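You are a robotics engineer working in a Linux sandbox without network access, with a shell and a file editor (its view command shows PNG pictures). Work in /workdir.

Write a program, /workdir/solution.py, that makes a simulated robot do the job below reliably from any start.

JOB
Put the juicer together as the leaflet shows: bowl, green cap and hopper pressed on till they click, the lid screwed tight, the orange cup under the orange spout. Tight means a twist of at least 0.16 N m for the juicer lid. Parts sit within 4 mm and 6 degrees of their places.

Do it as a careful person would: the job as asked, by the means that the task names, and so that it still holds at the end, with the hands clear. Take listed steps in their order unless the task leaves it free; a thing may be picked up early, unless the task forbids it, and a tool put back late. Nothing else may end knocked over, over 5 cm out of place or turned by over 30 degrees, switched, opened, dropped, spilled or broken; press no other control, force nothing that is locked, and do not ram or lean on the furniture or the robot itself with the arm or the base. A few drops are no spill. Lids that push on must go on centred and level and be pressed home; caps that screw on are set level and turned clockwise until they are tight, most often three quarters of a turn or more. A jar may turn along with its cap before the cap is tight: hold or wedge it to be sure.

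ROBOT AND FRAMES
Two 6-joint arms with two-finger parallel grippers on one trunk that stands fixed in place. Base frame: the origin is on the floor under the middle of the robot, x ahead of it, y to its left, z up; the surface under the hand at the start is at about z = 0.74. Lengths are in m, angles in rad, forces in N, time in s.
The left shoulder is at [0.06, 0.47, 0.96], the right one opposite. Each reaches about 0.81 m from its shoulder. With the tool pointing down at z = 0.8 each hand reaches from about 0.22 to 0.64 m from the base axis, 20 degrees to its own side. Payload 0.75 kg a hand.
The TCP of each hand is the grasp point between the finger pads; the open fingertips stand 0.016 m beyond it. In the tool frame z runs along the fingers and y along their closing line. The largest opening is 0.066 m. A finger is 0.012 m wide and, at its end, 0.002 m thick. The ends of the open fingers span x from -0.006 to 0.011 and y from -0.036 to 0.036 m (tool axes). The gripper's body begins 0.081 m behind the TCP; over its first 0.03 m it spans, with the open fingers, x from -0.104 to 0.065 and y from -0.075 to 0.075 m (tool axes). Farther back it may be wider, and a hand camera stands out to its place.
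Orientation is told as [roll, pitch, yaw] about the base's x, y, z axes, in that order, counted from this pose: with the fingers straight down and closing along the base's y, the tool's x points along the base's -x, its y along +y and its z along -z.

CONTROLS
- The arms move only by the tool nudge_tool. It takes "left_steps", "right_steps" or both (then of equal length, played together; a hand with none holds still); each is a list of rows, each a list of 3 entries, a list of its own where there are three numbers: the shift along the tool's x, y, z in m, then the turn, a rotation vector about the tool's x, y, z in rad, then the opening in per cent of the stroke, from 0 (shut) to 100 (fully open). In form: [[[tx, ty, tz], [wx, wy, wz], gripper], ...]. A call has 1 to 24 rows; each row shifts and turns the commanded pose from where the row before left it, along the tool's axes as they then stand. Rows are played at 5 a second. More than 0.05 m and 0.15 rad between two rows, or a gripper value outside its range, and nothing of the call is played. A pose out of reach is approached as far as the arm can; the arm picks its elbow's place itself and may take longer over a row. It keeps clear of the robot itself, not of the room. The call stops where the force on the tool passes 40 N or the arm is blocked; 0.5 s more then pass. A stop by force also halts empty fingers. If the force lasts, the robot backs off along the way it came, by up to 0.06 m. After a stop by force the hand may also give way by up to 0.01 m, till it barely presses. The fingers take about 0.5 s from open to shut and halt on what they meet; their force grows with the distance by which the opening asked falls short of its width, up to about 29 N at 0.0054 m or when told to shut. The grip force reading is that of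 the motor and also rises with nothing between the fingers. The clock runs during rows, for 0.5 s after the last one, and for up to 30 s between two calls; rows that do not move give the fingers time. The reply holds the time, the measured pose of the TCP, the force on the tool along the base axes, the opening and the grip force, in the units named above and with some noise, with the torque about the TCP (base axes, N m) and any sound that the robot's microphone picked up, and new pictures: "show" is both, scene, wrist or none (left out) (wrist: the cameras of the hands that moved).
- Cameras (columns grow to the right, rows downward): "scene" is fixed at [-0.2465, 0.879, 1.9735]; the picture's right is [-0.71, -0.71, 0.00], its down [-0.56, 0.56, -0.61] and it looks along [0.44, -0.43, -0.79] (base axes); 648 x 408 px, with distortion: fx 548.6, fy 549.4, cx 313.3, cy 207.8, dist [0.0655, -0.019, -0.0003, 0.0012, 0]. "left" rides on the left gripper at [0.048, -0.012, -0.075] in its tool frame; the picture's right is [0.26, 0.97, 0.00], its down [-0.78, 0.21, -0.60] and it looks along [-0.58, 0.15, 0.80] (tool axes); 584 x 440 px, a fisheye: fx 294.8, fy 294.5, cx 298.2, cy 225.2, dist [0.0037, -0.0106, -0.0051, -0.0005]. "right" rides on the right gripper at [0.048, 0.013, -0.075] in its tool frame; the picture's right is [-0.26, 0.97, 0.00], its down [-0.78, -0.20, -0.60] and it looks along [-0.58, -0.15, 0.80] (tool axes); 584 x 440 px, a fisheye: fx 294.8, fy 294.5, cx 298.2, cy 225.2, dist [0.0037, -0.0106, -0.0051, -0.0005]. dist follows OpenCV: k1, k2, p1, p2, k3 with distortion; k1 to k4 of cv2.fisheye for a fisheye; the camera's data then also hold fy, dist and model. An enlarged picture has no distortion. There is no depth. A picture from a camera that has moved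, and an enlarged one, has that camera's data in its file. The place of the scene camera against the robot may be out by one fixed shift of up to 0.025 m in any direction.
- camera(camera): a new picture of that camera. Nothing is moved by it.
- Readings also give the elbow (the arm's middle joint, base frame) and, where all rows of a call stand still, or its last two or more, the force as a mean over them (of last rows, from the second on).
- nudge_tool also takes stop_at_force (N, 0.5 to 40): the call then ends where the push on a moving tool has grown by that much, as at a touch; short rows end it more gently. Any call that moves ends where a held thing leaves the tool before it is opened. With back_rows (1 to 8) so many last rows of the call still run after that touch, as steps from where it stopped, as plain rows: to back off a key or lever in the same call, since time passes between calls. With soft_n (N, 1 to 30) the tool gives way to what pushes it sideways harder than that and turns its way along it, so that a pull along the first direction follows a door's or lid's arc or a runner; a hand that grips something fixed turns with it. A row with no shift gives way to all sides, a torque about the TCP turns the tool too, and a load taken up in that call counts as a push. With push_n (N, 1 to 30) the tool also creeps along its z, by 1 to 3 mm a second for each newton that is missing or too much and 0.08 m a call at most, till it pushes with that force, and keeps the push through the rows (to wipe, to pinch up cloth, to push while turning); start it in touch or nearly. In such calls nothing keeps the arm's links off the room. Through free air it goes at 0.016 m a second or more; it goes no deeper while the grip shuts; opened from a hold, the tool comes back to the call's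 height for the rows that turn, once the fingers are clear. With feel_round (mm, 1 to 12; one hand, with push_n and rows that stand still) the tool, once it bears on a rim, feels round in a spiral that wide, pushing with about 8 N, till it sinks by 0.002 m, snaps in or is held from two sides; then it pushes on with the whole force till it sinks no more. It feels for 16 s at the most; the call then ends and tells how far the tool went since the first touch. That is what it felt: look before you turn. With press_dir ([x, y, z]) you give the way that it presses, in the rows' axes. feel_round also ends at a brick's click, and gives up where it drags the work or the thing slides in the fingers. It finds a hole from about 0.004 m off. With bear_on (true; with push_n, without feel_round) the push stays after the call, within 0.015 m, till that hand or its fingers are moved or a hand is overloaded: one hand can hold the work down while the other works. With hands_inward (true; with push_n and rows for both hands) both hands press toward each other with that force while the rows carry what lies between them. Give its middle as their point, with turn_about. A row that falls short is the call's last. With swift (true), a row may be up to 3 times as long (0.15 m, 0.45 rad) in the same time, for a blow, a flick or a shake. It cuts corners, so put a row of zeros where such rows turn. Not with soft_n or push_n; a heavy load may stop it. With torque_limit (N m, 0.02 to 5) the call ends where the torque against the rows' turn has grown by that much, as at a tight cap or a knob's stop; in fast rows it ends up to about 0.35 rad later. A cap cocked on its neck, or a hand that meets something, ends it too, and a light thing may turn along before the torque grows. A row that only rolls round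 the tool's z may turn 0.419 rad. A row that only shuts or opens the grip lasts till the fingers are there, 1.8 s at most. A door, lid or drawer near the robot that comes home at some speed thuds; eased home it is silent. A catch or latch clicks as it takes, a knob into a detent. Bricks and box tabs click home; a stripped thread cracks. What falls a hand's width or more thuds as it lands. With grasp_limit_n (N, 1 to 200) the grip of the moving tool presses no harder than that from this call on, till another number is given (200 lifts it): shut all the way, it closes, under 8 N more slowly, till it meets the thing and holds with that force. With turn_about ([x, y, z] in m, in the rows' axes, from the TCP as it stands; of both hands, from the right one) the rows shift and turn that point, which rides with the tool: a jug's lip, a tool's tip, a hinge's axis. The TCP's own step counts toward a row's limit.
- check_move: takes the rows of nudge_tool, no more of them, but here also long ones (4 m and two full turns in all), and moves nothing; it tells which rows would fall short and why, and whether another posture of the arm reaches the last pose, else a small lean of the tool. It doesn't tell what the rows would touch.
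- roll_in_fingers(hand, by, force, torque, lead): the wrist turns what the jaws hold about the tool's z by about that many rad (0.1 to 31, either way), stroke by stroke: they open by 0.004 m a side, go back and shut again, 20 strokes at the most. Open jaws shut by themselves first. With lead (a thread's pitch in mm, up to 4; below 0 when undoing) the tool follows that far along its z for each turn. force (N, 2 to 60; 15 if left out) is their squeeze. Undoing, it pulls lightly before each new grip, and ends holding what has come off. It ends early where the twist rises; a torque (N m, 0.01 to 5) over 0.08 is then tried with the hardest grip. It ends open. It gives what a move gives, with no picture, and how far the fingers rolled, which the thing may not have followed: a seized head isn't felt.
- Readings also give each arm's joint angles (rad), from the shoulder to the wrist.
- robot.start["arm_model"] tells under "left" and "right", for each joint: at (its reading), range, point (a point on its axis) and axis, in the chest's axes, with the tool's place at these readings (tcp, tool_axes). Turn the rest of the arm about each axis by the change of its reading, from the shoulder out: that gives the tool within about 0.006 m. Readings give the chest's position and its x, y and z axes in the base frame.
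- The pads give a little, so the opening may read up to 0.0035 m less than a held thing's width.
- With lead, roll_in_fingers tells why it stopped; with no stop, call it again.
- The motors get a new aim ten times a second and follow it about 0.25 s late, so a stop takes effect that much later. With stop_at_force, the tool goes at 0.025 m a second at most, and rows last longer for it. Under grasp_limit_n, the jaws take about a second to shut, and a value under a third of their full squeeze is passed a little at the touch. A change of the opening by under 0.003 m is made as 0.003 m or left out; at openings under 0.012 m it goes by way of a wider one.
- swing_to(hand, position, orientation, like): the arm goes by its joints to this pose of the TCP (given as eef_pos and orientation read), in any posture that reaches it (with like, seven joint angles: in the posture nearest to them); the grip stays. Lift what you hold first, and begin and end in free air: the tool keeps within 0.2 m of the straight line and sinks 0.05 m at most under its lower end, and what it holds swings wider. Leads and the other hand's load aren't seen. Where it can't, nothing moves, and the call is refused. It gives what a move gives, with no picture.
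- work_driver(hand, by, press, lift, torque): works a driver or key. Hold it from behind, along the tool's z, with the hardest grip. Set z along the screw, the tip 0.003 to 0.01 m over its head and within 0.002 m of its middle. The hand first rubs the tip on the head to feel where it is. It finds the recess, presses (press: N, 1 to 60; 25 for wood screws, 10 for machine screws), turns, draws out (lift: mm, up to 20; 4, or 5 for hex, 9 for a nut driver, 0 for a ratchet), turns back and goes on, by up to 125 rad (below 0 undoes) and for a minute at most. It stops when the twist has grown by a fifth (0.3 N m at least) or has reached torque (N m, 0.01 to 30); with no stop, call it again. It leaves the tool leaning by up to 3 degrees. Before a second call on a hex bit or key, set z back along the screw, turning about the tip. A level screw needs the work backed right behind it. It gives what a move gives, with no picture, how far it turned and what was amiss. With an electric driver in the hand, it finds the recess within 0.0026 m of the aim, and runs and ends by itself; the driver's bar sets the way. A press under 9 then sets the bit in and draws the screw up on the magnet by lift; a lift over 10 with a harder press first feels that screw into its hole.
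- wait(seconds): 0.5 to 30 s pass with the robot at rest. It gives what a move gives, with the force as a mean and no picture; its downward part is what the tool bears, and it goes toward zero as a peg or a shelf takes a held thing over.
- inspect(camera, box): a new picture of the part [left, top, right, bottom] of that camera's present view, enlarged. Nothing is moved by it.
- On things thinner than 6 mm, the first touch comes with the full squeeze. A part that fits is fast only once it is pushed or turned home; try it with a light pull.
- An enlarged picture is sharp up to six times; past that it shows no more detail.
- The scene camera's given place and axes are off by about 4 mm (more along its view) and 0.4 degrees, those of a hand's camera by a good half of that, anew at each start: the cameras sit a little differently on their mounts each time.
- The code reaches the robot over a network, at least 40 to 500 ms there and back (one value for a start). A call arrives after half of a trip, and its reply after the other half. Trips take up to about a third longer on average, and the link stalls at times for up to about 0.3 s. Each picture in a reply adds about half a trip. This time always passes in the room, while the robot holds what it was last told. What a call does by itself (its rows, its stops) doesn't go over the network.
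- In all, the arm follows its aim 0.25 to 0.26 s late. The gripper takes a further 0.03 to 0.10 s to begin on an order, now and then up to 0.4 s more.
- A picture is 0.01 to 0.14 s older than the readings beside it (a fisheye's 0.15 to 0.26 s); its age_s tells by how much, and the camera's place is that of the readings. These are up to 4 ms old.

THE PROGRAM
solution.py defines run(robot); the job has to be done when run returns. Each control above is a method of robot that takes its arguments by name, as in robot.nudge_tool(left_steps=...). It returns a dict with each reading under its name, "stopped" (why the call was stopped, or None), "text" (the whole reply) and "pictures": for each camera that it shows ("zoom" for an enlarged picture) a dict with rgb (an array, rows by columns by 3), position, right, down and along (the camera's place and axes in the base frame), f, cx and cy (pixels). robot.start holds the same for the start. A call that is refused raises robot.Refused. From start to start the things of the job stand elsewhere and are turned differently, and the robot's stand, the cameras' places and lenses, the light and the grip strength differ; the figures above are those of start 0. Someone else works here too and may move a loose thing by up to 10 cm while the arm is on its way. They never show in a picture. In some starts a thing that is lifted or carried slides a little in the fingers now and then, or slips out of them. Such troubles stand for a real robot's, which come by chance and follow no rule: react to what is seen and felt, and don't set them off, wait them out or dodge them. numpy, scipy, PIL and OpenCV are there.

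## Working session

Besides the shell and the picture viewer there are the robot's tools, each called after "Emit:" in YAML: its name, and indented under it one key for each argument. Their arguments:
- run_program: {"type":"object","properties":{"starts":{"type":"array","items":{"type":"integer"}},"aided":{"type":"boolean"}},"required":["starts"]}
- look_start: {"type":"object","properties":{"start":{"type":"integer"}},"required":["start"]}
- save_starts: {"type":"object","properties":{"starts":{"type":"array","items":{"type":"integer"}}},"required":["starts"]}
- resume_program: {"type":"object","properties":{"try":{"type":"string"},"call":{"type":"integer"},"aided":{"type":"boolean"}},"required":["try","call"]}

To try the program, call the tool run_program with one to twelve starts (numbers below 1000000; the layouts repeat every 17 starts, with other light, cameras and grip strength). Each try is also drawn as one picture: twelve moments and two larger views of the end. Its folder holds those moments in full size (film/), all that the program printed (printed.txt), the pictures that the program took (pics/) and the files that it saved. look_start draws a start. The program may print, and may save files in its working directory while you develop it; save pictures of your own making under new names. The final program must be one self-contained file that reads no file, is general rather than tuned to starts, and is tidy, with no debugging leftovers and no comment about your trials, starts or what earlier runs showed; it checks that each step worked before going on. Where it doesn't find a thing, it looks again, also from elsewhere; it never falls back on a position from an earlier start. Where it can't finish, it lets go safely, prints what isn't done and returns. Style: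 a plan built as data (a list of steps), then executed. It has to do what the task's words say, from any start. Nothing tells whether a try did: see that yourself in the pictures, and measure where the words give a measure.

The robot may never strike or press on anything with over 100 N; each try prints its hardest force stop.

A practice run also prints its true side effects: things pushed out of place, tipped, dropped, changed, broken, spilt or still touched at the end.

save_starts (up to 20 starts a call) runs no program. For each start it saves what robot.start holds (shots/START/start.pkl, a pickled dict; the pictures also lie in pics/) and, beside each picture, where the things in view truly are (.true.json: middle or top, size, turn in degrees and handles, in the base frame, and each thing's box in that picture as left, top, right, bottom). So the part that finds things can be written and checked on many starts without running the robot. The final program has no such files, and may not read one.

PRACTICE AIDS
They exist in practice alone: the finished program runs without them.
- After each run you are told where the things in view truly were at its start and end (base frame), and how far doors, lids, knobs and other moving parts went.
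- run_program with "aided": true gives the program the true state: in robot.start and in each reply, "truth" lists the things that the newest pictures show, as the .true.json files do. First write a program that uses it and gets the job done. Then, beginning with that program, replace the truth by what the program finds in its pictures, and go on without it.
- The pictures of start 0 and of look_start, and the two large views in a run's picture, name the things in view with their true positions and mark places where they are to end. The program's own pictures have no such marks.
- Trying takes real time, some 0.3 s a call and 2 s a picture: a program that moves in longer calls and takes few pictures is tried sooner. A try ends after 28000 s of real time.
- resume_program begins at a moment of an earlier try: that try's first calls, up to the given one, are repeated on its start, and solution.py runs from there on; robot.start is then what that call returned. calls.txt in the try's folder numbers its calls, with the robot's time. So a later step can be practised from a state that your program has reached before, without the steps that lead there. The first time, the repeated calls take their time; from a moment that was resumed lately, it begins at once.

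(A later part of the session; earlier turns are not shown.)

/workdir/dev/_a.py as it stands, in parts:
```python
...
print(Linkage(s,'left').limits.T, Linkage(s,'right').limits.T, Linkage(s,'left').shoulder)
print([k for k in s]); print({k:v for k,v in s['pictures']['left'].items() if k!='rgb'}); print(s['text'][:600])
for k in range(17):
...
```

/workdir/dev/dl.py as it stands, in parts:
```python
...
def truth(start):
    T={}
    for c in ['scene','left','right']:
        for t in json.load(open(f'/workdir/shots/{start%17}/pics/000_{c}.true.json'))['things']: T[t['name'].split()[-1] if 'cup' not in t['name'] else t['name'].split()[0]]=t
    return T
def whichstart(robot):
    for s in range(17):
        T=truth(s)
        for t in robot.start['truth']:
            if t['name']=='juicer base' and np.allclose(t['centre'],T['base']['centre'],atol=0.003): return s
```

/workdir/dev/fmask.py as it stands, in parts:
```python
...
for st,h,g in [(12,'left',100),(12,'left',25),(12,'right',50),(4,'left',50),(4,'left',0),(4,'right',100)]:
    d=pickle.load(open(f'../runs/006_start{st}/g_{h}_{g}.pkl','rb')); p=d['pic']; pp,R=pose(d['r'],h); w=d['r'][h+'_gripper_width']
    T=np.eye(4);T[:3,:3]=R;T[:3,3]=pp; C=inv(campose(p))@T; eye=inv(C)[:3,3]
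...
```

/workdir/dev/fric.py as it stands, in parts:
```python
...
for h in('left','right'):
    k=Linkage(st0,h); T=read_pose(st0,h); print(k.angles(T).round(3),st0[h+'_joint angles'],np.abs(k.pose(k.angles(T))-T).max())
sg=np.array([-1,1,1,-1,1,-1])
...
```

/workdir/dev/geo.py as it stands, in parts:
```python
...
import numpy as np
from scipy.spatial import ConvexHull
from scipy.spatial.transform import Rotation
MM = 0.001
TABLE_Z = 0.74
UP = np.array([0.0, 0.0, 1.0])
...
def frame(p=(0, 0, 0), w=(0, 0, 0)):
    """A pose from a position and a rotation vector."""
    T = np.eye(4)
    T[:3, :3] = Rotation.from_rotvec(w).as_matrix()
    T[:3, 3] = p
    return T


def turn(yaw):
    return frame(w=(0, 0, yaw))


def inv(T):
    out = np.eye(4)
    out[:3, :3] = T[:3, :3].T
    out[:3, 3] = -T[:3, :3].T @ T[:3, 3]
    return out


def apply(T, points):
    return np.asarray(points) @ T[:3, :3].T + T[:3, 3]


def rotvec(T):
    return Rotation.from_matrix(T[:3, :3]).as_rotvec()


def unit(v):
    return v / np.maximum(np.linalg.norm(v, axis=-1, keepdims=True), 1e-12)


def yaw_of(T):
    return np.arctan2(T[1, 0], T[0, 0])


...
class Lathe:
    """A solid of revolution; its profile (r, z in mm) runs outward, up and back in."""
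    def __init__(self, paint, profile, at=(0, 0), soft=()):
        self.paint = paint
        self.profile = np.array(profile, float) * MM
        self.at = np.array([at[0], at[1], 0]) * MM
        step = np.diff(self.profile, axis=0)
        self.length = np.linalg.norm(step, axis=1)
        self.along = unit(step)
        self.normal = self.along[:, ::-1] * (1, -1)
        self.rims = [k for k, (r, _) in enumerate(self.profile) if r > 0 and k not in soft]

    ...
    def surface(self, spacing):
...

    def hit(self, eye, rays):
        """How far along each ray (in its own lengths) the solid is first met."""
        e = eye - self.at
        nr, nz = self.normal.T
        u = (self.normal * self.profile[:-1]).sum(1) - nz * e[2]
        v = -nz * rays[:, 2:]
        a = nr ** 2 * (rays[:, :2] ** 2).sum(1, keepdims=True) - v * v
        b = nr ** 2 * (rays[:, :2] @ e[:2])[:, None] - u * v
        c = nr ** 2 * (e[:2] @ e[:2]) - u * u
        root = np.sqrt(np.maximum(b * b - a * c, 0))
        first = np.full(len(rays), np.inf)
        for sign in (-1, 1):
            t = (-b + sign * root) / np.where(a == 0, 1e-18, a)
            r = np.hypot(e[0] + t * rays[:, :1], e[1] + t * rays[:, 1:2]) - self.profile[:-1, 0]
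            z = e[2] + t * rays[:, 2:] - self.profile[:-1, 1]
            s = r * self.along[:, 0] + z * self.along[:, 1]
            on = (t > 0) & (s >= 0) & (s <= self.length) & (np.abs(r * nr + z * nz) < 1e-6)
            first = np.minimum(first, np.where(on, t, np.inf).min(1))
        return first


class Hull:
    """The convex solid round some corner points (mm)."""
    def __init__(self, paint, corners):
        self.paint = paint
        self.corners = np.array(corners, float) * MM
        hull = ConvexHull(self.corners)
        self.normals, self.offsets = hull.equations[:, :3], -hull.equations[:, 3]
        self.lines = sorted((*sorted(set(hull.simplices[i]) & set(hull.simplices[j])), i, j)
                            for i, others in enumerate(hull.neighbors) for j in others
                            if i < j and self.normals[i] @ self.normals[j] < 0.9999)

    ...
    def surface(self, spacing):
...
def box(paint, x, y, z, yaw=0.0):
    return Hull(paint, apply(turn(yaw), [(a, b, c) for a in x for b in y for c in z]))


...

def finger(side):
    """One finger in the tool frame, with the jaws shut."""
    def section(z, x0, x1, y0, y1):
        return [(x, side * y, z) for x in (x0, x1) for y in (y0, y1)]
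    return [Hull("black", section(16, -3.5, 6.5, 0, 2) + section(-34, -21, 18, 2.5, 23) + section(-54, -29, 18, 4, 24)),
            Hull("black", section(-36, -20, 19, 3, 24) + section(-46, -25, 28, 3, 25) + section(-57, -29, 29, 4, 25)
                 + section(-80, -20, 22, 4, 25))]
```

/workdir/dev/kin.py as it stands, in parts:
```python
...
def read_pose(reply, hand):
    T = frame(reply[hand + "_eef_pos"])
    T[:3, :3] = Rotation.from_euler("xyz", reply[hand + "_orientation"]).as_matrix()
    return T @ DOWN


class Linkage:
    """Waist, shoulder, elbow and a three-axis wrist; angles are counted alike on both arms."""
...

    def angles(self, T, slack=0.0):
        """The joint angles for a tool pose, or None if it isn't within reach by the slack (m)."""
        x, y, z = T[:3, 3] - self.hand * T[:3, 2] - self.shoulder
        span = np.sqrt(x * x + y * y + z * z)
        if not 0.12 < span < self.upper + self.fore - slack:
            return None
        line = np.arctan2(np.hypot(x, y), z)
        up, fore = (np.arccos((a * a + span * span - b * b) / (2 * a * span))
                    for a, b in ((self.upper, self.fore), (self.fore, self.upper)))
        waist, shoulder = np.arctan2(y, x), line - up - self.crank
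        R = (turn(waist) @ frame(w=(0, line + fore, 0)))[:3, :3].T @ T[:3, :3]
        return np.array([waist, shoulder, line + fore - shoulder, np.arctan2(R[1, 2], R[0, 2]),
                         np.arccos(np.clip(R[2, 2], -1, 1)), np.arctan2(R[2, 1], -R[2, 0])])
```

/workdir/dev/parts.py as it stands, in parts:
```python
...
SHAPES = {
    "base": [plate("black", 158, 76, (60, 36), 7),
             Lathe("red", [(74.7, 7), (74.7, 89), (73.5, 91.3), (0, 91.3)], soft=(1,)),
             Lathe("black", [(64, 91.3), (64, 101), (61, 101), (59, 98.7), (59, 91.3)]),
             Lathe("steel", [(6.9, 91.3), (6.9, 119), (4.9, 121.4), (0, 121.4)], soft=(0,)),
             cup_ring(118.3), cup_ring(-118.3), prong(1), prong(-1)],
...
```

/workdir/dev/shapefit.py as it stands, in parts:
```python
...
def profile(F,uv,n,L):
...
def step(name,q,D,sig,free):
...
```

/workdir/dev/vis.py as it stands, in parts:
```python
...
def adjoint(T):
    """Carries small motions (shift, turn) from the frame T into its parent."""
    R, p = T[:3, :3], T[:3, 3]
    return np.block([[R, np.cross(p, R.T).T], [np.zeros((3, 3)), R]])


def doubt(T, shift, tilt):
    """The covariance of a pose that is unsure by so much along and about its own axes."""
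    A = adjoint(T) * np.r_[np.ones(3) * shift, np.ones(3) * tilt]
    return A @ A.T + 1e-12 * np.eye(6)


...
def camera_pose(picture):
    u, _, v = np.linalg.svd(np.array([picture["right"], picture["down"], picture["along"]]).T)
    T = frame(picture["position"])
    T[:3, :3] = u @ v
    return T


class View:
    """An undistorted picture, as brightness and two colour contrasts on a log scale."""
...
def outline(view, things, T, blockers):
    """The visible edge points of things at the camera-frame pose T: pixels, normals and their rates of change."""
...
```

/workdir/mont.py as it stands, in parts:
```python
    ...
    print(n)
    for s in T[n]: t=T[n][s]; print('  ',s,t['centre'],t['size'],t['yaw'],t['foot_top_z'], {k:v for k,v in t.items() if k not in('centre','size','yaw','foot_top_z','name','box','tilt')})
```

```bash
cd /workdir/dev; python3 - <<'E'
s=open('geo.py').read()
s=s.replace('''    def hit(self, eye, rays):
        """How far along each ray (in its own lengths) the solid is first met."""
''','''    def distance(self, points):
        """From each point to the surface; negative inside."""
        p = points - self.at
        d = np.c_[np.hypot(p[:, 0], p[:, 1]), p[:, 2]][:, None] - self.profile[:-1]
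        s = np.clip((d * self.along).sum(2), 0, self.length)
        level = np.diff(self.profile[:, 1] > p[:, 2:], axis=1)
        walls = (level & ((d * self.normal).sum(2) * self.normal[:, 0] < 0)).sum(1)
        return np.linalg.norm(d - s[..., None] * self.along, axis=2).min(1) * (-1) ** walls

    def hit(self, eye, rays):
        """How far along each ray (in its own lengths) the solid is first met."""
''')
s=s.replace('''        self.rims = [k''','''        self.radius = np.linalg.norm(self.at) + np.linalg.norm(self.profile, axis=1).max()
        self.rims = [k''')
s=s.replace('''        hull = ConvexHull(self.corners)
''','''        self.radius = np.linalg.norm(self.corners, axis=1).max()
        hull = ConvexHull(self.corners)
''')
s=s.replace('''    def hit(self, eye, rays):
        rate =''','''    def distance(self, points):
        return (points @ self.normals.T - self.offsets).max(1)

    def hit(self, eye, rays):
        rate =''')
s=s.replace('''def finger(side):''','''def gap(points, things, far=0.04):
    """The least distance from the points to the things (solids, pose), told up to far."""
    least = far
    for solids, pose in things:
        own = apply(inv(pose), points)
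        away = np.linalg.norm(own, axis=1)
        for solid in solids:
            near = away < solid.radius + least
            if near.any():
                least = min(least, solid.distance(own[near]).min())
    return least


def skin(solids, spacing):
    return np.vstack([solid.surface(spacing) for solid in solids])


def finger(side):''')
open('geo.py','w').write(s)

s=open('kin.py').read()
a=s.index('    def angles(')
s=s[:a]+'''    def angles(self, T):
        """The joint angles for a tool pose; the arm is stretched toward one that is out of reach."""
        x, y, z = T[:3, 3] - self.hand * T[:3, 2] - self.shoulder
        span = np.clip(np.sqrt(x * x + y * y + z * z), 0.05, self.upper + self.fore - 1e-4)
        line = np.arctan2(np.hypot(x, y), z)
        up, fore = (np.arccos((a * a + span * span - b * b) / (2 * a * span))
                    for a, b in ((self.upper, self.fore), (self.fore, self.upper)))
        waist, shoulder = np.arctan2(y, x), line - up - self.crank
        R = (turn(waist) @ frame(w=(0, line + fore, 0)))[:3, :3].T @ T[:3, :3]
        return np.array([waist, shoulder, line + fore - shoulder, np.arctan2(R[1, 2], R[0, 2]),
                         np.arccos(np.clip(R[2, 2], -1, 1)), np.arctan2(R[2, 1], -R[2, 0])])

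    def strain(self, q):
        """Near zero in an easy posture, infinite in one too close to the end of the arm's reach."""
        room = np.r_[np.minimum(q - self.limits[:, 0], self.limits[:, 1] - q).min() - 0.08,
                     q[2] - self.crank - 0.38, q[4] - 0.3]
        if room.min() <= 0:
            return np.inf
        return (np.maximum(1 - room / 0.35, 0) ** 2).sum() + 0.03 * q[5] ** 2 + 0.1 * q[3] ** 2

    def forearm(self, q):
        """Points on the middle line of the forearm and the wrist."""
        T = self.pose(q)
        wrist = T[:3, 3] - self.hand * T[:3, 2]
        back = -(turn(q[0]) @ frame(w=(0, q[1] + q[2], 0)))[:3, 2]
        return np.vstack([wrist + np.linspace(0, self.fore, 7)[:, None] * back, wrist + 0.05 * T[:3, 2]])
'''
open('kin.py','w').write(s)
E
cat > arm.py <<'E'
from kin import *


# ----------------------------------------------------------------------- arms

STROKE = 0.066
FINGERS = {side: finger(side) for side in (-1, 1)}
FINGER_SKINS = {side: np.vstack([skin(solids, 0.009), solids[0].corners]) for side, solids in FINGERS.items()}
HAND_SKIN = np.vstack([np.vstack([solid.surface(0.016), solid.corners]) for solid in (
    box("black", (-20, 20), (-77, 77), (-101, -75)), box("black", (-105, -20), (-25, 25), (-140, -92)),
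    box("black", (20, 70), (-32, 32), (-100, -72)))])


class Trouble(Exception):
    """A step did not go as it should."""


def between(a, b, step, swing):
    """Poses along the straight way from a (left out) to b."""
    w = rotvec(inv(a) @ b)
    n = max(1, int(np.ceil(max(np.linalg.norm(b[:3, 3] - a[:3, 3]) / step, np.linalg.norm(w) / swing))))
    return [frame((b[:3, 3] - a[:3, 3]) * s) @ a @ frame(w=w * s) for s in np.arange(1, n + 1) / n]


def raised(T, height):
    return frame(UP * height) @ T


def backed(T, distance):
    return T @ frame((0, 0, -distance))


def enlarge(robot, camera, points, least=40):
    """An enlarged picture of the points, which are given in the camera's frame."""
    lens = robot.start["pictures"][camera]
    size = np.array(lens["rgb"].shape[1::-1])
    angle = np.arctan2(np.hypot(points[:, 0], points[:, 1]), points[:, 2])
    if lens["model"] == "fisheye":
        radius, low, high = angle, size / 2 - 215, size / 2 + 215
    else:
        radius, low, high = np.tan(angle) * (1 + lens["dist"][0] * np.tan(angle) ** 2), (0, 0), size
    pixels = unit(points[:, :2]) * radius[:, None] * lens["f"] + (lens["cx"], lens["cy"])
    middle, half = (pixels.max(0) + pixels.min(0)) / 2, np.maximum(np.ptp(pixels, axis=0) / 2, least)
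    corners = np.r_[np.clip(middle - half, low, np.subtract(high, least)),
                    np.clip(middle + half, np.add(low, least), high)]
    return View(robot.inspect(camera=camera, box=corners.astype(int).tolist())["pictures"]["zoom"])


class Arm:
    """One arm: where its tool truly is, and moves that allow for the friction in its joints."""

    def __init__(self, robot, hand):
        self.robot, self.hand = robot, hand
        self.linkage = Linkage(robot.start, hand)
        self.mount = inv(read_pose(robot.start, hand)) @ camera_pose(robot.start["pictures"][hand])
        self.reply = robot.start
        self.opening = STROKE
        self.band = np.array([0.002, 0.015, 0.007, 0.0022, 0.0035, 0.0026])
        self.lead, self.heading = np.zeros(6), np.zeros(6)
        self.shift, self.skew = np.zeros(3), np.eye(3)
        self.fixed_at = None
        self.load, self.hold = None, None

    # Where the tool is.

    @property
    def angles(self):
        mirror = -1 if self.hand == "left" else 1
        read = np.delete(self.reply[self.hand + "_joint angles"], 2) * [mirror, 1, 1, mirror, 1, mirror]
        exact = self.linkage.angles(read_pose(self.reply, self.hand))
        return exact if np.abs(exact - read).max() < 0.02 else read

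    @property
    def pose(self):
        return self.true(read_pose(self.reply, self.hand))

    @property
    def width(self):
        return self.reply[self.hand + "_gripper_width"]

    @property
    def unsure(self):
        """The doubt about the tool's pose, which grows with the way since a picture last fixed it."""
        way = 3 if self.fixed_at is None else min(np.linalg.norm(self.angles - self.fixed_at), 1)
        return doubt(backed(self.pose, 0.03), 0.0015 + 0.003 * way, 0.006 + 0.018 * way)

    def true(self, read):
        T = frame(self.shift) @ read
        T[:3, :3] = self.skew @ T[:3, :3]
        return T

    def solve(self, T):
        """The joint readings at which the tool truly has the pose T."""
        T = frame(-self.shift) @ T
        T[:3, :3] = self.skew.T @ T[:3, :3]
        return self.linkage.angles(T)

    def correct(self, T):
        """Takes T as the true pose of the tool."""
        read = read_pose(self.reply, self.hand)
        self.shift, self.skew = T[:3, 3] - read[:3, 3], T[:3, :3] @ read[:3, :3].T
        self.fixed_at = self.angles

    # What its camera sees.

    def look(self, points):
        return enlarge(self.robot, self.hand, apply(inv(self.pose @ self.mount), points))

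    def blockers(self, with_load=True):
        """The fingers and their load, in the camera's frame."""
        things = [(solids, frame((0, side * self.width / 2, 0))) for side, solids in FINGERS.items()]
        if with_load and self.load:
            things.append((SHAPES[self.load], self.hold))
        return [(solids, inv(self.mount) @ pose) for solids, pose in things]

    # How it moves.

    def clearance(self, q, things, opening, load=None):
        """The least distance from the arm at q, with a load (points in the tool's frame), to the things."""
        points = [HAND_SKIN] + [p + (0, side * opening / 2, 0) for side, p in FINGER_SKINS.items()]
        points = apply(self.true(self.linkage.pose(q)), np.vstack(points + ([] if load is None else [load])))
        return min(gap(points, things), gap(self.linkage.forearm(q), things, 0.09) - 0.05)

    def row(self, step=np.eye(4)):
        return [step[:3, 3].tolist(), rotvec(step).tolist(), round(100 * self.opening / STROKE, 1)]

    def nudge(self, rows, **options):
        self.reply = self.robot.nudge_tool(**{self.hand + "_steps": rows}, **options)
        return self.reply

    def play(self, path, step=0.045, **options):
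        """Runs through a list of joint readings, each command leading by the joint's friction."""
        start = at = self.angles
        aim, heading = start + self.lead, self.heading
        last, rows = self.linkage.pose(aim), []
        for q in path:
            moves = np.abs(q - at) > 0.0009
            heading = np.where(moves, np.sign(q - at), heading)
            aim, at = np.where(moves, q + heading * self.band, aim), np.where(moves, q, at)
            for T in between(last, self.linkage.pose(aim), step, 0.145):
                rows.append(self.row(inv(last) @ T))
                last = T
        rows.append(self.row())
        for chunk in np.array_split(np.arange(len(rows)), -(-len(rows) // 24)):
            if self.nudge([rows[k] for k in chunk], **options)["stopped"]:
                self.lead, self.heading = np.zeros(6), np.zeros(6)
                return False
        now = self.angles
        went = (np.abs(now - start) > 0.002) & (np.abs(aim - now) > 0.3 * self.band) | (np.abs(at - start) > 0.1)
        self.lead = np.where(went, heading * self.band, np.clip(aim - now, -2 * self.band, 2 * self.band))
        self.heading = heading
        return True

    def line(self, T, step=0.02, **options):
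        """Moves the tool straight to T; tells whether it got there without a stop."""
        return self.play([self.solve(P) for P in between(self.pose, T, step, 0.1)], step=1.5 * step, **options)

    def settle(self, T, within=0.0007):
        """Moves the tool to T and corrects what friction leaves over."""
        for _ in range(4):
            if not self.line(T):
                raise Trouble("the arm was stopped: " + self.reply["stopped"])
            miss = self.pose[:3, 3] - T[:3, 3]
            if np.linalg.norm(miss * (1, 1, 0.3)) < within:
                break

    def sweep(self, stations):
        """Joint readings at even steps along straight joint moves from station to station."""
        path = []
        for a, b in zip(stations, stations[1:]):
            poses = [self.linkage.pose(a + (b - a) * s) for s in np.linspace(0, 1, 7)]
            steps = [inv(P) @ Q for P, Q in zip(poses, poses[1:])]
            n = int(6 * max(max(np.linalg.norm(S[:3, 3]) / 0.04, np.linalg.norm(rotvec(S)) / 0.13) for S in steps)) + 1
            path += [a + (b - a) * s for s in np.arange(1, n + 1) / n]
        return path

    def above(self, q, height):
        """A posture with the tool at least this high over where it is at q, drawn in as far as reach demands."""
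        T = self.linkage.pose(q)
        if T[2, 3] >= height:
            return q
        T[2, 3] = height
        inward = np.array([-np.cos(q[0]), -np.sin(q[0]), 0])
        for draw in np.arange(0, 0.3, 0.02):
            higher = self.linkage.angles(frame(inward * draw) @ T)
            if self.linkage.strain(higher) < np.inf and abs(higher[5] - q[5]) < 2:
                return higher
        return q

    def travel(self, goal, things):
        """Goes to the joint readings goal, on the lowest way that keeps clear of the things."""
        load = None if self.load is None else apply(self.hold, SKINS[self.load])
        here, opening = self.angles, max(self.opening, self.width)
        wanted = 0.85 * min(self.clearance(q, things, opening, load) for q in (here, goal))
        ways = []
        for height in (0, 0.9, 0.95, 1.0, 1.05, 1.1, 1.15, 1.2):
            stations = [here] + [self.above(q, height) for q in (here, goal)] + [goal]
            path = self.sweep([q for q, before in zip(stations, [None] + stations) if q is not before])
            ways.append((min(self.clearance(q, things, opening, load) for q in path), path))
            if ways[-1][0] >= wanted - 0.001:
                break
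        room, path = max(ways, key=lambda way: way[0])
        if room < min(wanted - 0.001, 0.008):
            raise Trouble("there is no free way for the " + self.hand + " arm")
        if not self.play(path, step=0.049):
            raise Trouble("the arm was stopped: " + self.reply["stopped"])

    def grip(self, opening, **options):
        self.opening = opening
        self.nudge([self.row()] * 2, **options)
E
cat >> parts.py <<'E'
SKINS = {name: skin(solids, 0.011) for name, solids in SHAPES.items()}
E
python3 -c "
from arm import *
print({k:len(v) for k,v in SKINS.items()}, len(HAND_SKIN), len(FINGER_SKINS[1]))
for n in SHAPES: print(n,[round(gap(np.array([p])*MM,[(SHAPES[n],np.eye(4))])*1000,1) for p in [(0,0,1),(0,0,30),(27,0,30),(56.5,0,30),(0,0,130)]])
"
```

```text
{'base': 1566, 'juice cup': 260, 'pulp cup': 260, 'bowl': 567, 'cap': 23, 'wiper': 214, 'strainer': 243, 'auger': 98, 'lid': 403, 'hopper': 222, 'pusher': 123} 130 119
base [np.float64(-1.0), np.float64(-61.3), np.float64(-47.7), np.float64(-18.2), np.float64(8.6)]
juice cup [np.float64(-1.0), np.float64(25.5), np.float64(-1.0), np.float64(28.5), 40.0]
pulp cup [np.float64(-1.0), np.float64(25.5), np.float64(-1.0), np.float64(28.5), 40.0]
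bowl [np.float64(-8.9), np.float64(26.2), np.float64(25.0), np.float64(-1.5), 40.0]
cap [np.float64(-1.0), np.float64(8.0), np.float64(18.9), 40.0, 40.0]
wiper [40.0, 40.0, np.float64(28.9), np.float64(23.4), 40.0]
strainer [np.float64(-1.0), np.float64(-29.5), np.float64(-3.0), np.float64(25.9), 40.0]
auger [np.float64(-1.0), np.float64(-21.0), np.float64(5.5), np.float64(34.4), np.float64(36.0)]
lid [40.0, np.float64(-32.8), np.float64(-22.7), np.float64(0.5), np.float64(32.0)]
hopper [np.float64(22.4), np.float64(24.6), np.float64(9.0), np.float64(11.2), 40.0]
pusher [np.float64(-1.0), np.float64(-18.0), np.float64(9.0), np.float64(35.8), np.float64(38.0)]
```

```bash
cd /workdir/dev; cat > bench.py <<'E'
from arm import *


# ---------------------------------------------------------------------- bench

ROOM = [([box("wood", (0, 1200), (-1200, 1500), (700, 740)), box("black", (-300, 200), (-620, 620), (740, 835)),
          Lathe("black", [(0, 835), (95, 835), (95, 900), (55, 900), (55, 1000), (0, 1000)], (60, 470)),
          Lathe("black", [(0, 835), (95, 835), (95, 900), (55, 900), (55, 1000), (0, 1000)], (60, -470))], np.eye(4))]
SHAPES["leaflet"] = [Hull("paper", [(x, y, z) for x in (-210, 210) for y, z in ((-97, 0), (97, 0), (97, 265), (80, 265))])]
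GOOD = 0.36


def carried(cov, T):
    return adjoint(T) @ cov @ adjoint(T).T


class Bench:
    """Where everything is, as far as the cameras have told."""

    def __init__(self, robot):
        self.robot = robot
        self.left, self.right = Arm(robot, "left"), Arm(robot, "right")
        self.poses = {}
        self.fitted = {"base": np.eye(4)}

    def things(self, *but):
        loose = [(SHAPES[name], pose) for name, pose in self.poses.items() if name not in but and name != "base"]
        return loose + [(SHAPES[name], self.poses["base"] @ seat) for name, seat in self.fitted.items() if name not in but]

    def obstacles(self, *but):
        return self.things(*but) + ROOM

    def match(self, arm, name, shift, yaw):
        """Looks for a part on the table, or for the juicer so far, with the hand's camera."""
        group = self.fitted if name == "base" else {name: np.eye(4)}
        pose, eye = self.poses[name], inv(arm.pose @ arm.mount)
        points = apply(pose, np.vstack([apply(seat, SKINS[part][::5]) for part, seat in group.items()]))
        spread = 0.008 + 2 * shift
        view = arm.look(np.vstack([points + (x, y, 0) for x in (-spread, spread) for y in (-spread, spread)]))
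        cov = carried(arm.unsure + doubt(pose, (shift, shift, 0), (0, 0, yaw)), eye)
        blockers = arm.blockers() + [(solids, eye @ T) for solids, T in self.things(*group)]
        return fit(view, [(SHAPES[part], seat) for part, seat in group.items()], eye @ pose, cov, blockers)

    def sight(self, arm, name, shift=0.001, yaw=0.01):
        """Finds a thing that stands on the table, and from it the hand's true height and lean."""
        found = self.match(arm, name, shift, yaw)
        if found.score < GOOD:
            return False
        tool = arm.pose
        seen = tool @ arm.mount @ found.pose
        level = frame(tool[:3, 3], np.cross(seen[:3, 2], UP)) @ frame(-tool[:3, 3])
        level = raised(level, TABLE_Z - (level @ seen)[2, 3])
        seen, tool = level @ seen, level @ tool
        error = self.poses[name] @ inv(seen)
        if name == "base" and np.linalg.norm(apply(error, tool[:3, 3]) - tool[:3, 3]) < 0.015 and abs(yaw_of(error)) < 0.1:
            seen, tool = error @ seen, error @ tool
        self.poses[name] = frame(seen[:3, 3], (0, 0, yaw_of(seen)))
        arm.correct(tool)
        return True

    def check_hold(self, arm, shift=0.002, tilt=0.04):
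        """Finds how the load lies in the fingers."""
        eye = inv(arm.mount)
        view = arm.look(apply(arm.pose @ arm.hold, SKINS[arm.load] * 1.15))
        found = fit(view, [(SHAPES[arm.load], np.eye(4))], eye @ arm.hold, doubt(eye, shift, tilt), arm.blockers(False))
        if found.score >= GOOD:
            arm.hold = arm.mount @ found.pose
        return found.score >= GOOD
E
cat > plan.py <<'E'
from bench import *


# --------------------------------------------------------------------- grasps

Grip = namedtuple("Grip", "offset height lean width opening tilts")
Move = namedtuple("Move", "cost arm grasp seat")
TILTS = np.radians([0, 12, -12, 24, -24, 36, -36])

# Where the TCP goes on each part (mm from its axis and over its foot), how the wall leans there, and how thick it is.
GRIPS = {
    "juice cup": Grip(0, 66, 0, 56, 66, TILTS),
    "pulp cup": Grip(0, 66, 0, 56, 66, TILTS),
    "bowl": Grip(56.5, 52, 0, 3, 22, TILTS[:5]),
    "cap": Grip(0, 22, 0, 22, 40, TILTS),
    "wiper": Grip(47.2, 75.5, 0, 5.8, 22, TILTS),
    "strainer": Grip(44.7, 90, 0, 8.5, 24, TILTS),
    "auger": Grip(0, 91, 0, 19.4, 36, TILTS),
    "lid": Grip(0, 90, 0, 46, 66, TILTS[:5]),
    "hopper": Grip(42.9, 33, 0.709, 2.3, 16, TILTS[:5]),
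    "pusher": Grip(0, 84, 0, 25, 42, TILTS),
}
TURNS = np.radians(np.arange(0, 360, 15))


def grasp_of(grip, side, tilt):
    """A tool pose in the part's frame; the pads' middle stays at the same place for every tilt."""
    T = frame(np.array([0, side * grip.offset, grip.height]) * MM, (-side * grip.lean, 0, 0)) @ DOWN
    return T @ frame((0, 0, 0.011), (0, tilt, 0)) @ frame((0, 0, -0.011))


def top_of(name):
    return SKINS[name][:, 2].max()


def standoff(tool, height):
    """How far back along its fingers the tool must be for their tips to be at that height."""
    return (height - apply(tool, (0, 0, 0.016))[2]) / -tool[2, 2]


def pick_poses(name, tool):
    """The grasp, the near and far places to look from, and the lift."""
    near = backed(tool, standoff(tool, TABLE_Z + top_of(name) + 0.014))
    return [tool, near, raised(near, max(0.03, 0.1 - top_of(name))), raised(tool, 0.04)]


def place_poses(name, tool, entry):
    """The seat, the places to look from, and the retreat."""
    return [tool, raised(tool, entry + 0.03), backed(tool, standoff(tool, apply(tool, (0, 0, 0.016))[2] + 0.04))]


def best_way(arm, ways, things, opening, own):
    """The cheapest of the ways (lists of tool poses) that the arm can go freely: its cost and its number."""
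    postures = [[arm.solve(T) for T in way] for way in ways]
    strains = [max(arm.linkage.strain(q) for q in qs) for qs in postures]
    best = (np.inf, 0)
    for k in np.argsort(strains):
        if strains[k] >= best[0]:
            break
        room = min(arm.clearance(q, things, opening) for q in postures[k])
        if room > 0.002 and arm.clearance(postures[k][0], own(k), opening) > 0.001:
            best = min(best, (strains[k] + 2 * max(1 - room / 0.018, 0) ** 2, k))
    return best


def plan_move(bench, arm, name, source, target, entry, keyed=False, upright=False):
    """The best way for one arm to take a part from the pose source to the pose target, or None."""
    grip, things = GRIPS[name], bench.obstacles(name)
    opening, best = grip.opening * MM, Move(np.inf, arm, None, None)
    for tilt in grip.tilts[:1] if upright else grip.tilts:
        for side in (1, -1) if grip.offset else (1,):
            for turns in TURNS[:, None] if keyed else [TURNS]:
                cost = 5 * tilt ** 2
                if cost >= best.cost:
                    continue
                grasps = [turn(a) @ grasp_of(grip, side, tilt) for a in turns]
                take, i = best_way(arm, [pick_poses(name, source @ G) for G in grasps], things, opening,
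                                   lambda k: [(SHAPES[name], source)])
                if cost + take < best.cost:
                    put, j = best_way(arm, [place_poses(name, target @ G, entry) for G in grasps], things, opening,
                                      lambda k: [])
                    if cost + take + put < best.cost:
                        best = Move(cost + take + put, arm, grasps[i], turn(turns[j] - turns[i]))
    return best
E
cat > dbg.py <<'E'
import pickle, os, time, sys, numpy as np, cv2
import vis, bench as B
from vis import *
np.set_printoptions(linewidth=200,suppress=True,precision=1)
NAMES={'juicer base':'base','juice cup':'juice cup','pulp cup':'pulp cup','wiper frame':'wiper','juicer strainer':'strainer','juicer auger':'auger','food pusher':'pusher','juicer bowl':'bowl','drip stop cap':'cap','juicer lid':'lid','juicer hopper':'hopper','juicer leaflet':'leaflet'}
def true_poses(things):
    out={}
    for t in things:
        n=NAMES.get(t['name'])
        if n:
            T=frame([*t['centre'][:2],t['foot_top_z'][0]],[0,0,np.radians(t['yaw'])])
            if n=='bowl': T=T@frame((-0.003,-0.0125,0))
            out[n]=T
    return out
def layout(k):
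    import dl
    return true_poses(dl.truth(k).values())
def overlay(view,things,T,blockers=(),im=None,col=(0,255,255)):
    im=view.rgb[...,::-1].copy() if im is None else im
    px,_,_=outline(view,things,T,blockers)
    for u in np.round(px).astype(int): im[u[1],u[0]:u[0]+2]=col
    return im
def nameof(solids):
    return next((n for n,s in SHAPES.items() if s is solids),'?')
class Spy:
    def __init__(s,robot,n=0): s._r=robot; s.start=robot.start; s.Refused=robot.Refused; s.n=n; s.t=0; s.truth={}
    def __getattr__(s,k):
        def call(**kw):
            r=getattr(s._r,k)(**kw); s.n+=1; s.t=r.get('t',s.t)
            if 'truth' in r: s.truth.update({NAMES.get(t['name']):t for t in r['truth']})
            std=('t:','left_','right_','chest ')
            extra=[l for l in r['text'].split('\n') if l and not l.startswith(std)] if k not in('inspect','camera') else []
            if extra or r['stopped']: print(f'   [{s.n} t={s.t}] {k}',{a:b for a,b in kw.items() if 'steps' not in a},' | '.join(extra)[:400])
            return r
        return call
SPY=[None]; KEEP=[]
_fit=vis.fit
def fit(view,things,prior,cov,blockers=()):
    f=_fit(view,things,prior,cov,blockers); n=SPY[0].n; name=nameof(things[0][0]); os.makedirs('o',exist_ok=True)
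    d=inv(prior)@f.pose
    print(f'   [{n}] fit {name} {f.score:.2f} n={f.count} d={d[:3,3]*1000} {np.degrees(rotvec(d))}')
    cv2.imwrite(f'o/{n:03d}_{name.replace(" ","")}.jpg',overlay(view,things,f.pose,blockers),[1,90])
    pickle.dump(dict(pic=view.picture,things=[(nameof(s),T) for s,T in things],prior=prior,cov=cov,blockers=[(nameof(s) if nameof(s)!='?' else (1 if s is B.FINGERS[1] else -1),T) for s,T in blockers],fit=tuple(f)),open(f'o/{n:03d}_{name.replace(" ","")}.pkl','wb'))
    return f
B.fit=fit
_init=View.__init__
def init(s,p): _init(s,p); s.picture=p; s.rgb=p['rgb']
View.__init__=init
def snapshot(bench,tag):
    spy=bench.robot
    st=dict(n=spy.n,start=spy.start,bench={k:v for k,v in bench.__dict__.items() if k not in('robot','left','right')},arms={a.hand:{k:v for k,v in a.__dict__.items() if k!='robot'} for a in(bench.left,bench.right)})
    pickle.dump(st,open(f'state_{tag.replace(" ","")}.pkl','wb')); print(f'== {tag} call {spy.n} t={spy.t}')
def restore(robot,path,cls):
    st=pickle.load(open(path,'rb')); spy=Spy(robot,st['n']); spy.start=st['start']; SPY[0]=spy
    b=cls(spy); b.__dict__.update(st['bench'])
    for a in(b.left,b.right): a.__dict__.update(st['arms'][a.hand])
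    return b
E
sed -i '/self.rgb = picture\["rgb"\]/d' vis.py
cat > _a.py <<'E'
from plan import *
import dbg,pickle,time
class R: pass
SEATS={"juice cup":((118.3,0,7),7),"pulp cup":((-118.3,0,7),7),"bowl":((0,0,91.3),31),"cap":((92.2,0,117.6),10),"wiper":((0,0,96.3),55),"strainer":((0,0,96.3),70),"auger":((0,0,99.3),82),"lid":((0,0,141.3),10),"hopper":((0,0,234.3),12),"pusher":((0,0,204.3),66)}
for k in range(17):
    r=R(); r.start=pickle.load(open(f'../shots/{k}/start.pkl','rb')); b=Bench(r); b.poses=dbg.layout(k); t=time.time(); out=[]
    for n,(seat,entry) in SEATS.items():
        if n not in b.poses: out.append('??'); continue
        S=frame(np.array(seat)*MM)
        m=plan_move(b,b.left,n,b.poses[n],b.poses['base']@S,entry*MM,keyed=n=='bowl',upright=n=='lid')
        out.append(f'{n[:5]}:{m.cost:.1f}'); del b.poses[n]; b.fitted[n]=S
    print(k,*out,round(time.time()-t,1))
E
OMP_NUM_THREADS=1 python3 _a.py
```

```text
0 juice:0.2 pulp :0.4 bowl:0.1 cap:inf wiper:2.2 strai:3.2 auger:0.3 lid:0.0 hoppe:inf pushe:inf 1.8
1 juice:0.3 pulp :inf bowl:0.0 cap:4.9 wiper:1.7 strai:1.9 auger:1.0 lid:0.0 hoppe:inf pushe:0.3 2.0
2 juice:inf pulp :inf bowl:0.1 cap:2.0 wiper:1.1 strai:inf auger:inf lid:0.0 hoppe:inf pushe:0.5 2.4
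3 juice:1.2 pulp :0.4 bowl:0.0 cap:1.3 wiper:1.1 strai:0.6 auger:0.0 lid:0.0 hoppe:inf pushe:0.0 2.9
4 juice:0.0 pulp :0.3 bowl:0.1 cap:inf wiper:1.1 strai:3.3 auger:0.0 lid:0.0 hoppe:inf pushe:0.2 1.8
5 juice:0.0 pulp :inf bowl:0.1 cap:1.6 wiper:1.7 strai:2.0 auger:0.3 lid:inf hoppe:inf pushe:2.2 2.4
6 juice:0.5 pulp :inf bowl:0.0 cap:inf wiper:1.3 strai:1.4 auger:0.0 lid:0.0 hoppe:inf pushe:1.1 2.2
7 juice:0.2 pulp :2.8 bowl:0.1 cap:1.8 wiper:1.3 strai:3.1 auger:1.6 lid:0.0 hoppe:inf pushe:0.3 2.4
8 juice:0.0 pulp :0.4 bowl:0.0 cap:5.4 wiper:1.1 strai:0.6 auger:inf lid:0.0 hoppe:1.2 pushe:0.2 2.1
9 juice:inf pulp :inf bowl:0.0 cap:1.4 wiper:1.3 strai:inf auger:0.3 lid:0.0 hoppe:inf pushe:2.2 2.0
10 juice:3.0 pulp :inf bowl:0.1 cap:inf wiper:1.1 strai:inf auger:0.9 lid:0.0 hoppe:inf pushe:0.3 1.4
11 juice:0.3 pulp :3.8 bowl:0.1 cap:3.0 wiper:2.2 strai:2.5 auger:0.0 lid:0.0 hoppe:inf pushe:0.2 2.4
12 juice:inf pulp :3.2 bowl:0.1 cap:5.1 wiper:1.1 strai:1.9 auger:inf lid:0.0 hoppe:inf pushe:inf 1.8
13 juice:0.0 pulp :1.2 bowl:0.0 cap:1.6 wiper:1.2 strai:1.9 auger:0.0 lid:0.0 hoppe:inf pushe:0.2 2.4
14 juice:inf pulp :2.7 bowl:0.1 cap:1.3 wiper:1.1 strai:0.6 auger:0.1 lid:0.8 hoppe:inf pushe:2.2 2.7
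15 juice:2.7 pulp :inf bowl:0.2 cap:5.7 wiper:1.1 strai:inf auger:0.3 lid:0.0 hoppe:inf pushe:inf 1.7
16 juice:1.2 pulp :inf bowl:0.1 cap:1.4 wiper:1.1 strai:4.1 auger:0.0 lid:0.0 hoppe:inf pushe:0.3 2.4
```

```bash
cd /workdir/dev; cat >> plan.py <<'E'


def free_spots(bench, name, arm):
    """A few empty places on the table, among the parts, that the arm and the left arm reach with ease."""
    grid = np.array([(x, y, TABLE_Z) for x in np.arange(0.26, 0.62, 0.02) for y in np.arange(-0.2, 0.8, 0.02)])
    grid = grid[(grid[:, :2] @ bench.area[:, :2].T + bench.area[:, 2]).max(1) < 0]
    others = np.vstack([apply(pose, skin(solids, 0.02)) for solids, pose in bench.things(name)])
    room = cKDTree(others[:, :2]).query(grid[:, :2])[0] - np.linalg.norm(SKINS[name][:, :2], axis=1).max()
    room = np.minimum(room, grid[:, 0] - PLATFORM_X - np.linalg.norm(SKINS[name][:, :2], axis=1).max())
    reach = np.array([np.linalg.norm(grid[:, :2] - a.linkage.shoulder[:2], axis=1) for a in (arm, bench.left)])
    cost = 3 * np.maximum(1 - room / 0.07, 0) ** 2 + (np.maximum(np.abs(reach - 0.41) - 0.09, 0) ** 2).sum(0) / 0.06 ** 2
    cost[room < 0.02] = np.inf
    spots = []
    for k in np.argsort(cost):
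        if len(spots) < 3 and cost[k] < np.inf and all(np.linalg.norm(grid[k] - spot) > 0.05 for spot in spots):
            spots.append(grid[k])
    return [frame(spot, (0, 0, yaw_of(bench.poses[name]))) for spot in spots]


def plan_route(bench, step, detour):
    """The next move for a step's part: to its seat, or to a better place on the table if that is worth the detour."""
    name, source, seat = step.part, bench.poses[step.part], bench.poses["base"] @ step.seat
    options = dict(keyed=step.keyed, upright=step.fastening == "screw")
    best, spot = plan_move(bench, bench.left, name, source, seat, step.entry, **options), None
    least = best.cost
    for arm in (bench.right, bench.left):
        for place in free_spots(bench, name, arm) if least > detour else []:
            first = plan_move(bench, arm, name, source, place, 0.02)
            if first.cost + detour < least:
                second = plan_move(bench, bench.left, name, place @ first.seat, seat, step.entry, **options)
                if first.cost + second.cost + detour < least:
                    least, best, spot = first.cost + second.cost + detour, first, place
    if least == np.inf:
        raise Trouble("no arm can take the " + name)
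    return best, spot
E
python3 - <<'E'
s=open('geo.py').read()
s=s.replace("from scipy.spatial import ConvexHull","from scipy.spatial import ConvexHull, cKDTree")
open('geo.py','w').write(s)
s=open('bench.py').read()
s=s.replace('ROOM = [(','PLATFORM_X = 0.2\nROOM = [(').replace("(-300, 200)","(-300, PLATFORM_X / MM)")
open('bench.py','w').write(s)
E
cat > job.py <<'E'
from plan import *


# -------------------------------------------------------------------- the job

Step = namedtuple("Step", "part seat entry fastening keyed")


def step(part, x, z, entry, fastening=None, keyed=False):
    return Step(part, frame((x * MM, 0, z * MM)), entry * MM, fastening, keyed)


# The leaflet's steps: each part's seat on the base, and how far over the seat it is free of the rest (mm).
PLAN = [
    step("juice cup", 118.3, 7, 7),
    step("pulp cup", -118.3, 7, 7),
    step("bowl", 0, 91.3, 31, "click", keyed=True),
    step("cap", 92.2, 117.6, 10, "click"),
    step("wiper", 0, 96.3, 55),
    step("strainer", 0, 96.3, 70),
    step("auger", 0, 99.3, 82),
    step("lid", 0, 141.3, 10, "screw"),
    step("hopper", 0, 234.3, 12, "click"),
    step("pusher", 0, 204.3, 66),
]


def park(bench, arm):
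    side = 1 if arm.hand == "left" else -1
    goal = frame(arm.linkage.shoulder * (1, 1, 0) + (0, 0, 1.1), (0, 0, -1.6 * side)) @ frame((0.24, 0, 0)) @ DOWN
    if np.abs(arm.linkage.angles(goal) - arm.angles).max() > 0.1:
        arm.travel(arm.linkage.angles(goal), bench.obstacles())


def pick(bench, move, name):
    arm, grip = move.arm, GRIPS[name]

    def poses():
        return pick_poses(name, bench.poses[name] @ move.grasp)
    arm.opening = grip.opening * MM
    arm.travel(arm.solve(poses()[2]), bench.obstacles())
    if not bench.sight(arm, name, 0.01, 0.06):
        raise Trouble("the " + name + " is not where it was")
    arm.settle(poses()[1], 0.002)
    if not bench.sight(arm, name):
        raise Trouble("the " + name + " is not where it was")
    arm.settle(poses()[1])
    arm.line(poses()[0], stop_at_force=14)
    print('   at grasp', (arm.pose[:3,3]-poses()[0][:3,3])*1000)
    arm.grip(0)
    print('   width', arm.width, arm.reply[arm.hand+'_finger_force'])
    arm.load, arm.hold = name, inv(arm.pose) @ bench.poses.pop(name)
    arm.line(raised(arm.pose, 0.04), 0.01)
    bench.check_hold(arm)
    print('   width', arm.width)


def let_go(bench, arm):
    name = arm.load
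    pose = arm.pose @ arm.hold
    arm.grip(GRIPS[name].opening * MM)
    arm.load = None
    arm.line(place_poses(name, arm.pose, 0)[2], 0.012)
    return pose


def set_down(bench, move, spot):
    arm, name = move.arm, move.arm.load
    arm.travel(arm.solve(raised(spot @ move.seat @ inv(arm.hold), 0.04)), bench.obstacles())
    bench.check_hold(arm)
    tool = spot @ move.seat @ inv(arm.hold)
    arm.settle(raised(tool, 0.015), 0.003)
    arm.line(raised(tool, -0.008), stop_at_force=5)
    print('   down', (arm.pose[:3,3]-tool[:3,3])*1000)
    pose = let_go(bench, arm)
    bench.poses[name] = frame(np.r_[pose[:2, 3], TABLE_Z], (0, 0, yaw_of(pose)))


def offer(bench, move, step):
    arm = move.arm

    def tool():
        return bench.poses["base"] @ step.seat @ move.seat @ inv(arm.hold)
    arm.travel(arm.solve(raised(tool(), step.entry + 0.04)), bench.obstacles())
    if not bench.sight(arm, "base", 0.003, 0.02):
        raise Trouble("the base is not where it was")
    arm.settle(raised(tool(), step.entry + 0.012), 0.002)
    bench.check_hold(arm)
    bench.sight(arm, "base")
    arm.settle(raised(tool(), step.entry + 0.006))
    return tool()
E
cat > ../solution.py <<'E'
import sys; sys.path.insert(0,'/workdir/dev')
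from job import *
import dbg
def state(arm,tool,tag):
    r=arm.reply; h=arm.hand; d=inv(tool)@arm.pose
    print('  ',tag,(arm.pose[:3,3]-tool[:3,3])*1000,np.degrees(rotvec(d)),'F',np.array(r[h+'_wrist_force']),'w',arm.width)
def run(robot):
    spy=dbg.Spy(robot); dbg.SPY[0]=spy
    b=Bench(spy); b.poses=dbg.layout(3)
    b.area=ConvexHull([T[:2,3] for n,T in b.poses.items() if n!='leaflet']).equations
    park(b,b.right)
    for st in PLAN[:7]:
        dbg.snapshot(b,st.part)
        move,spot=plan_route(b,st,1.5); print(move.cost,move.arm.hand,spot)
        pick(b,move,st.part); arm=move.arm
        tool=offer(b,move,st); state(arm,tool,'offered')
        dbg.snapshot(b,st.part+'_offered')
        arm.line(raised(tool,-0.004),stop_at_force=10); state(arm,tool,'down')
        if st.fastening=='click':
            arm.nudge([arm.row()]*10,push_n=25,press_dir=(-arm.pose[2,:3]).tolist()); state(arm,tool,'pressed')
        let_go(b,arm); b.fitted[st.part]=st.seat
        b.sight(arm,'base')
        print('   truth',spy.truth.get(st.part))
E
```

```text
(no output)
```

Emit:
run_program:
  starts: [3]
  aided: true

```text
start 3: the program crashed; ended at 90 s after 64 calls; force stops 0; side effects: jc bowl is still touched; picture: runs/009_start3/film.png
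truly, at the start (base frame, m): juicer base middle [0.346, 0.349, 0.802], turned -4.0 degrees; juice cup middle [0.363, -0.088, 0.779], turned 126.0 degrees; pulp cup middle [0.238, -0.048, 0.779], turned 116.0 degrees; wiper frame middle [0.433, 0.764, 0.775], turned 45.0 degrees; juicer strainer middle [0.409, 0.091, 0.782], turned 107.0 degrees; juicer auger middle [0.282, 0.175, 0.787], turned -178.0 degrees; food pusher middle [0.383, 0.203, 0.786], turned 29.0 degrees; juicer bowl middle [0.255, 0.634, 0.77], turned 94.0 degrees; drip stop cap middle [0.452, 0.201, 0.751], turned -76.0 degrees; juicer lid middle [0.496, 0.551, 0.792], turned 107.0 degrees; juicer hopper middle [0.567, -0.096, 0.758], turned -133.0 degrees
truly, at the end (base frame, m): juicer base middle [0.334, 0.304, 0.802], turned -2.0 degrees; juice cup middle [0.452, 0.3, 0.791], turned 53.0 degrees; pulp cup middle [0.216, 0.308, 0.791], turned 105.0 degrees; wiper frame middle [0.433, 0.764, 0.775], turned 45.0 degrees; juicer strainer middle [0.409, 0.091, 0.782], turned 107.0 degrees; juicer auger middle [0.282, 0.175, 0.787], turned -178.0 degrees; food pusher middle [0.383, 0.203, 0.786], turned 29.0 degrees; juicer bowl middle [0.347, 0.362, 0.931], turned -3.0 degrees; drip stop cap middle [0.452, 0.201, 0.751], turned -76.0 degrees; juicer lid middle [0.496, 0.551, 0.792], turned 107.0 degrees; juicer hopper middle [0.567, -0.096, 0.758], turned -133.0 degrees; juicer leaflet middle [0.721, 0.245, 0.873], turned -88.0 degrees
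the tool's z of: [3.316, -2.618]
   offered [ 1.9 -0.6 13. ] [-0.1 -0.1 -0.1] F [-3.2  0.7  0. ] w 0.0559
== pulp cup_offered call 48 t=67.6
   [49 t=68.8] nudge_tool {'stop_at_force': 10} left joints allow a turn about the tool's z of: [3.316, -2.618] | stopped in row 1 (left hand): the force on the tool changed by as much as was asked; the commanded pose now lies on the row's line, as far along as the tool got
   down [ 1.  -0.6 11.8] [-0.1 -0.  -0.3] F [-3.1  0.8  1.6] w 0.0559
   [50 t=69.8] nudge_tool {} left joints allow a turn about the tool's z of: [3.316, -2.618]
   [51 t=71.4] nudge_tool {} left joints allow a turn about the tool's z of: [3.316, -2.618]
   [52] fit base 0.61 n=1023 d=[-1.6 -1.4 -0.7] [-0.4  0.  -0.2]
   truth {'name': 'pulp cup', 'centre': [0.23, 0.357, 0.791], 'size': [0.06, 0.06, 0.078], 'yaw': 103.0, 'tilt': 0, 'foot_top_z': [0.752, 0.83]}
== bowl call 52 t=71.4
0.01033606486211726 left None
   [53 t=75.8] nudge_tool {} left joints allow a turn about the tool's z of: [3.491, -2.618]
   [54] fit bowl 0.64 n=852 d=[-3.  -8.3 -8. ] [-2.1  1.1 -0.1]
   [55 t=77.6] nudge_tool {} left joints allow a turn about the tool's z of: [3.316, -2.618]
   [56] fit bowl 0.60 n=984 d=[1.6 0.5 0.5] [ 0.  -0.1  0.4]
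   [57 t=79.0] nudge_tool {} left joints allow a turn about the tool's z of: [3.491, -2.618]
   [58 t=80.0] nudge_tool {} left joints allow a turn about the tool's z of: [3.491, -2.618]
   [59 t=82.5] nudge_tool {'stop_at_force': 14} left joints allow a turn about the tool's z of: [3.316, -2.618]
   at grasp [-0.7  0.1  0.1]
   [60 t=83.7] nudge_tool {} left joints allow a turn about the tool's z of: [3.316, -2.618]
   width 0.0022 33.1
   [61 t=85.7] nudge_tool {} left joints allow a turn about the tool's z of: [3.491, -2.618]
   [62] fit bowl 0.53 n=695 d=[-3.6  6.2  0.5] [ 0.2 -0.5  7.7]
   width 0.0022
   [63 t=89.9] nudge_tool {} left joints allow a turn about the tool's z of: [2.618, -3.316]
   [64] fit base 0.10 n=758 d=[39.5  0.1 -3.4] [-1.  -6.2  0.5]
Traceback (most recent call last):
  File "solution.py", line 16, in run
    tool=offer(b,move,st); state(arm,tool,'offered')
  File "/workdir/dev/job.py", line 86, in offer
    raise Trouble("the base is not where it was")
arm.Trouble: the base is not where it was
```

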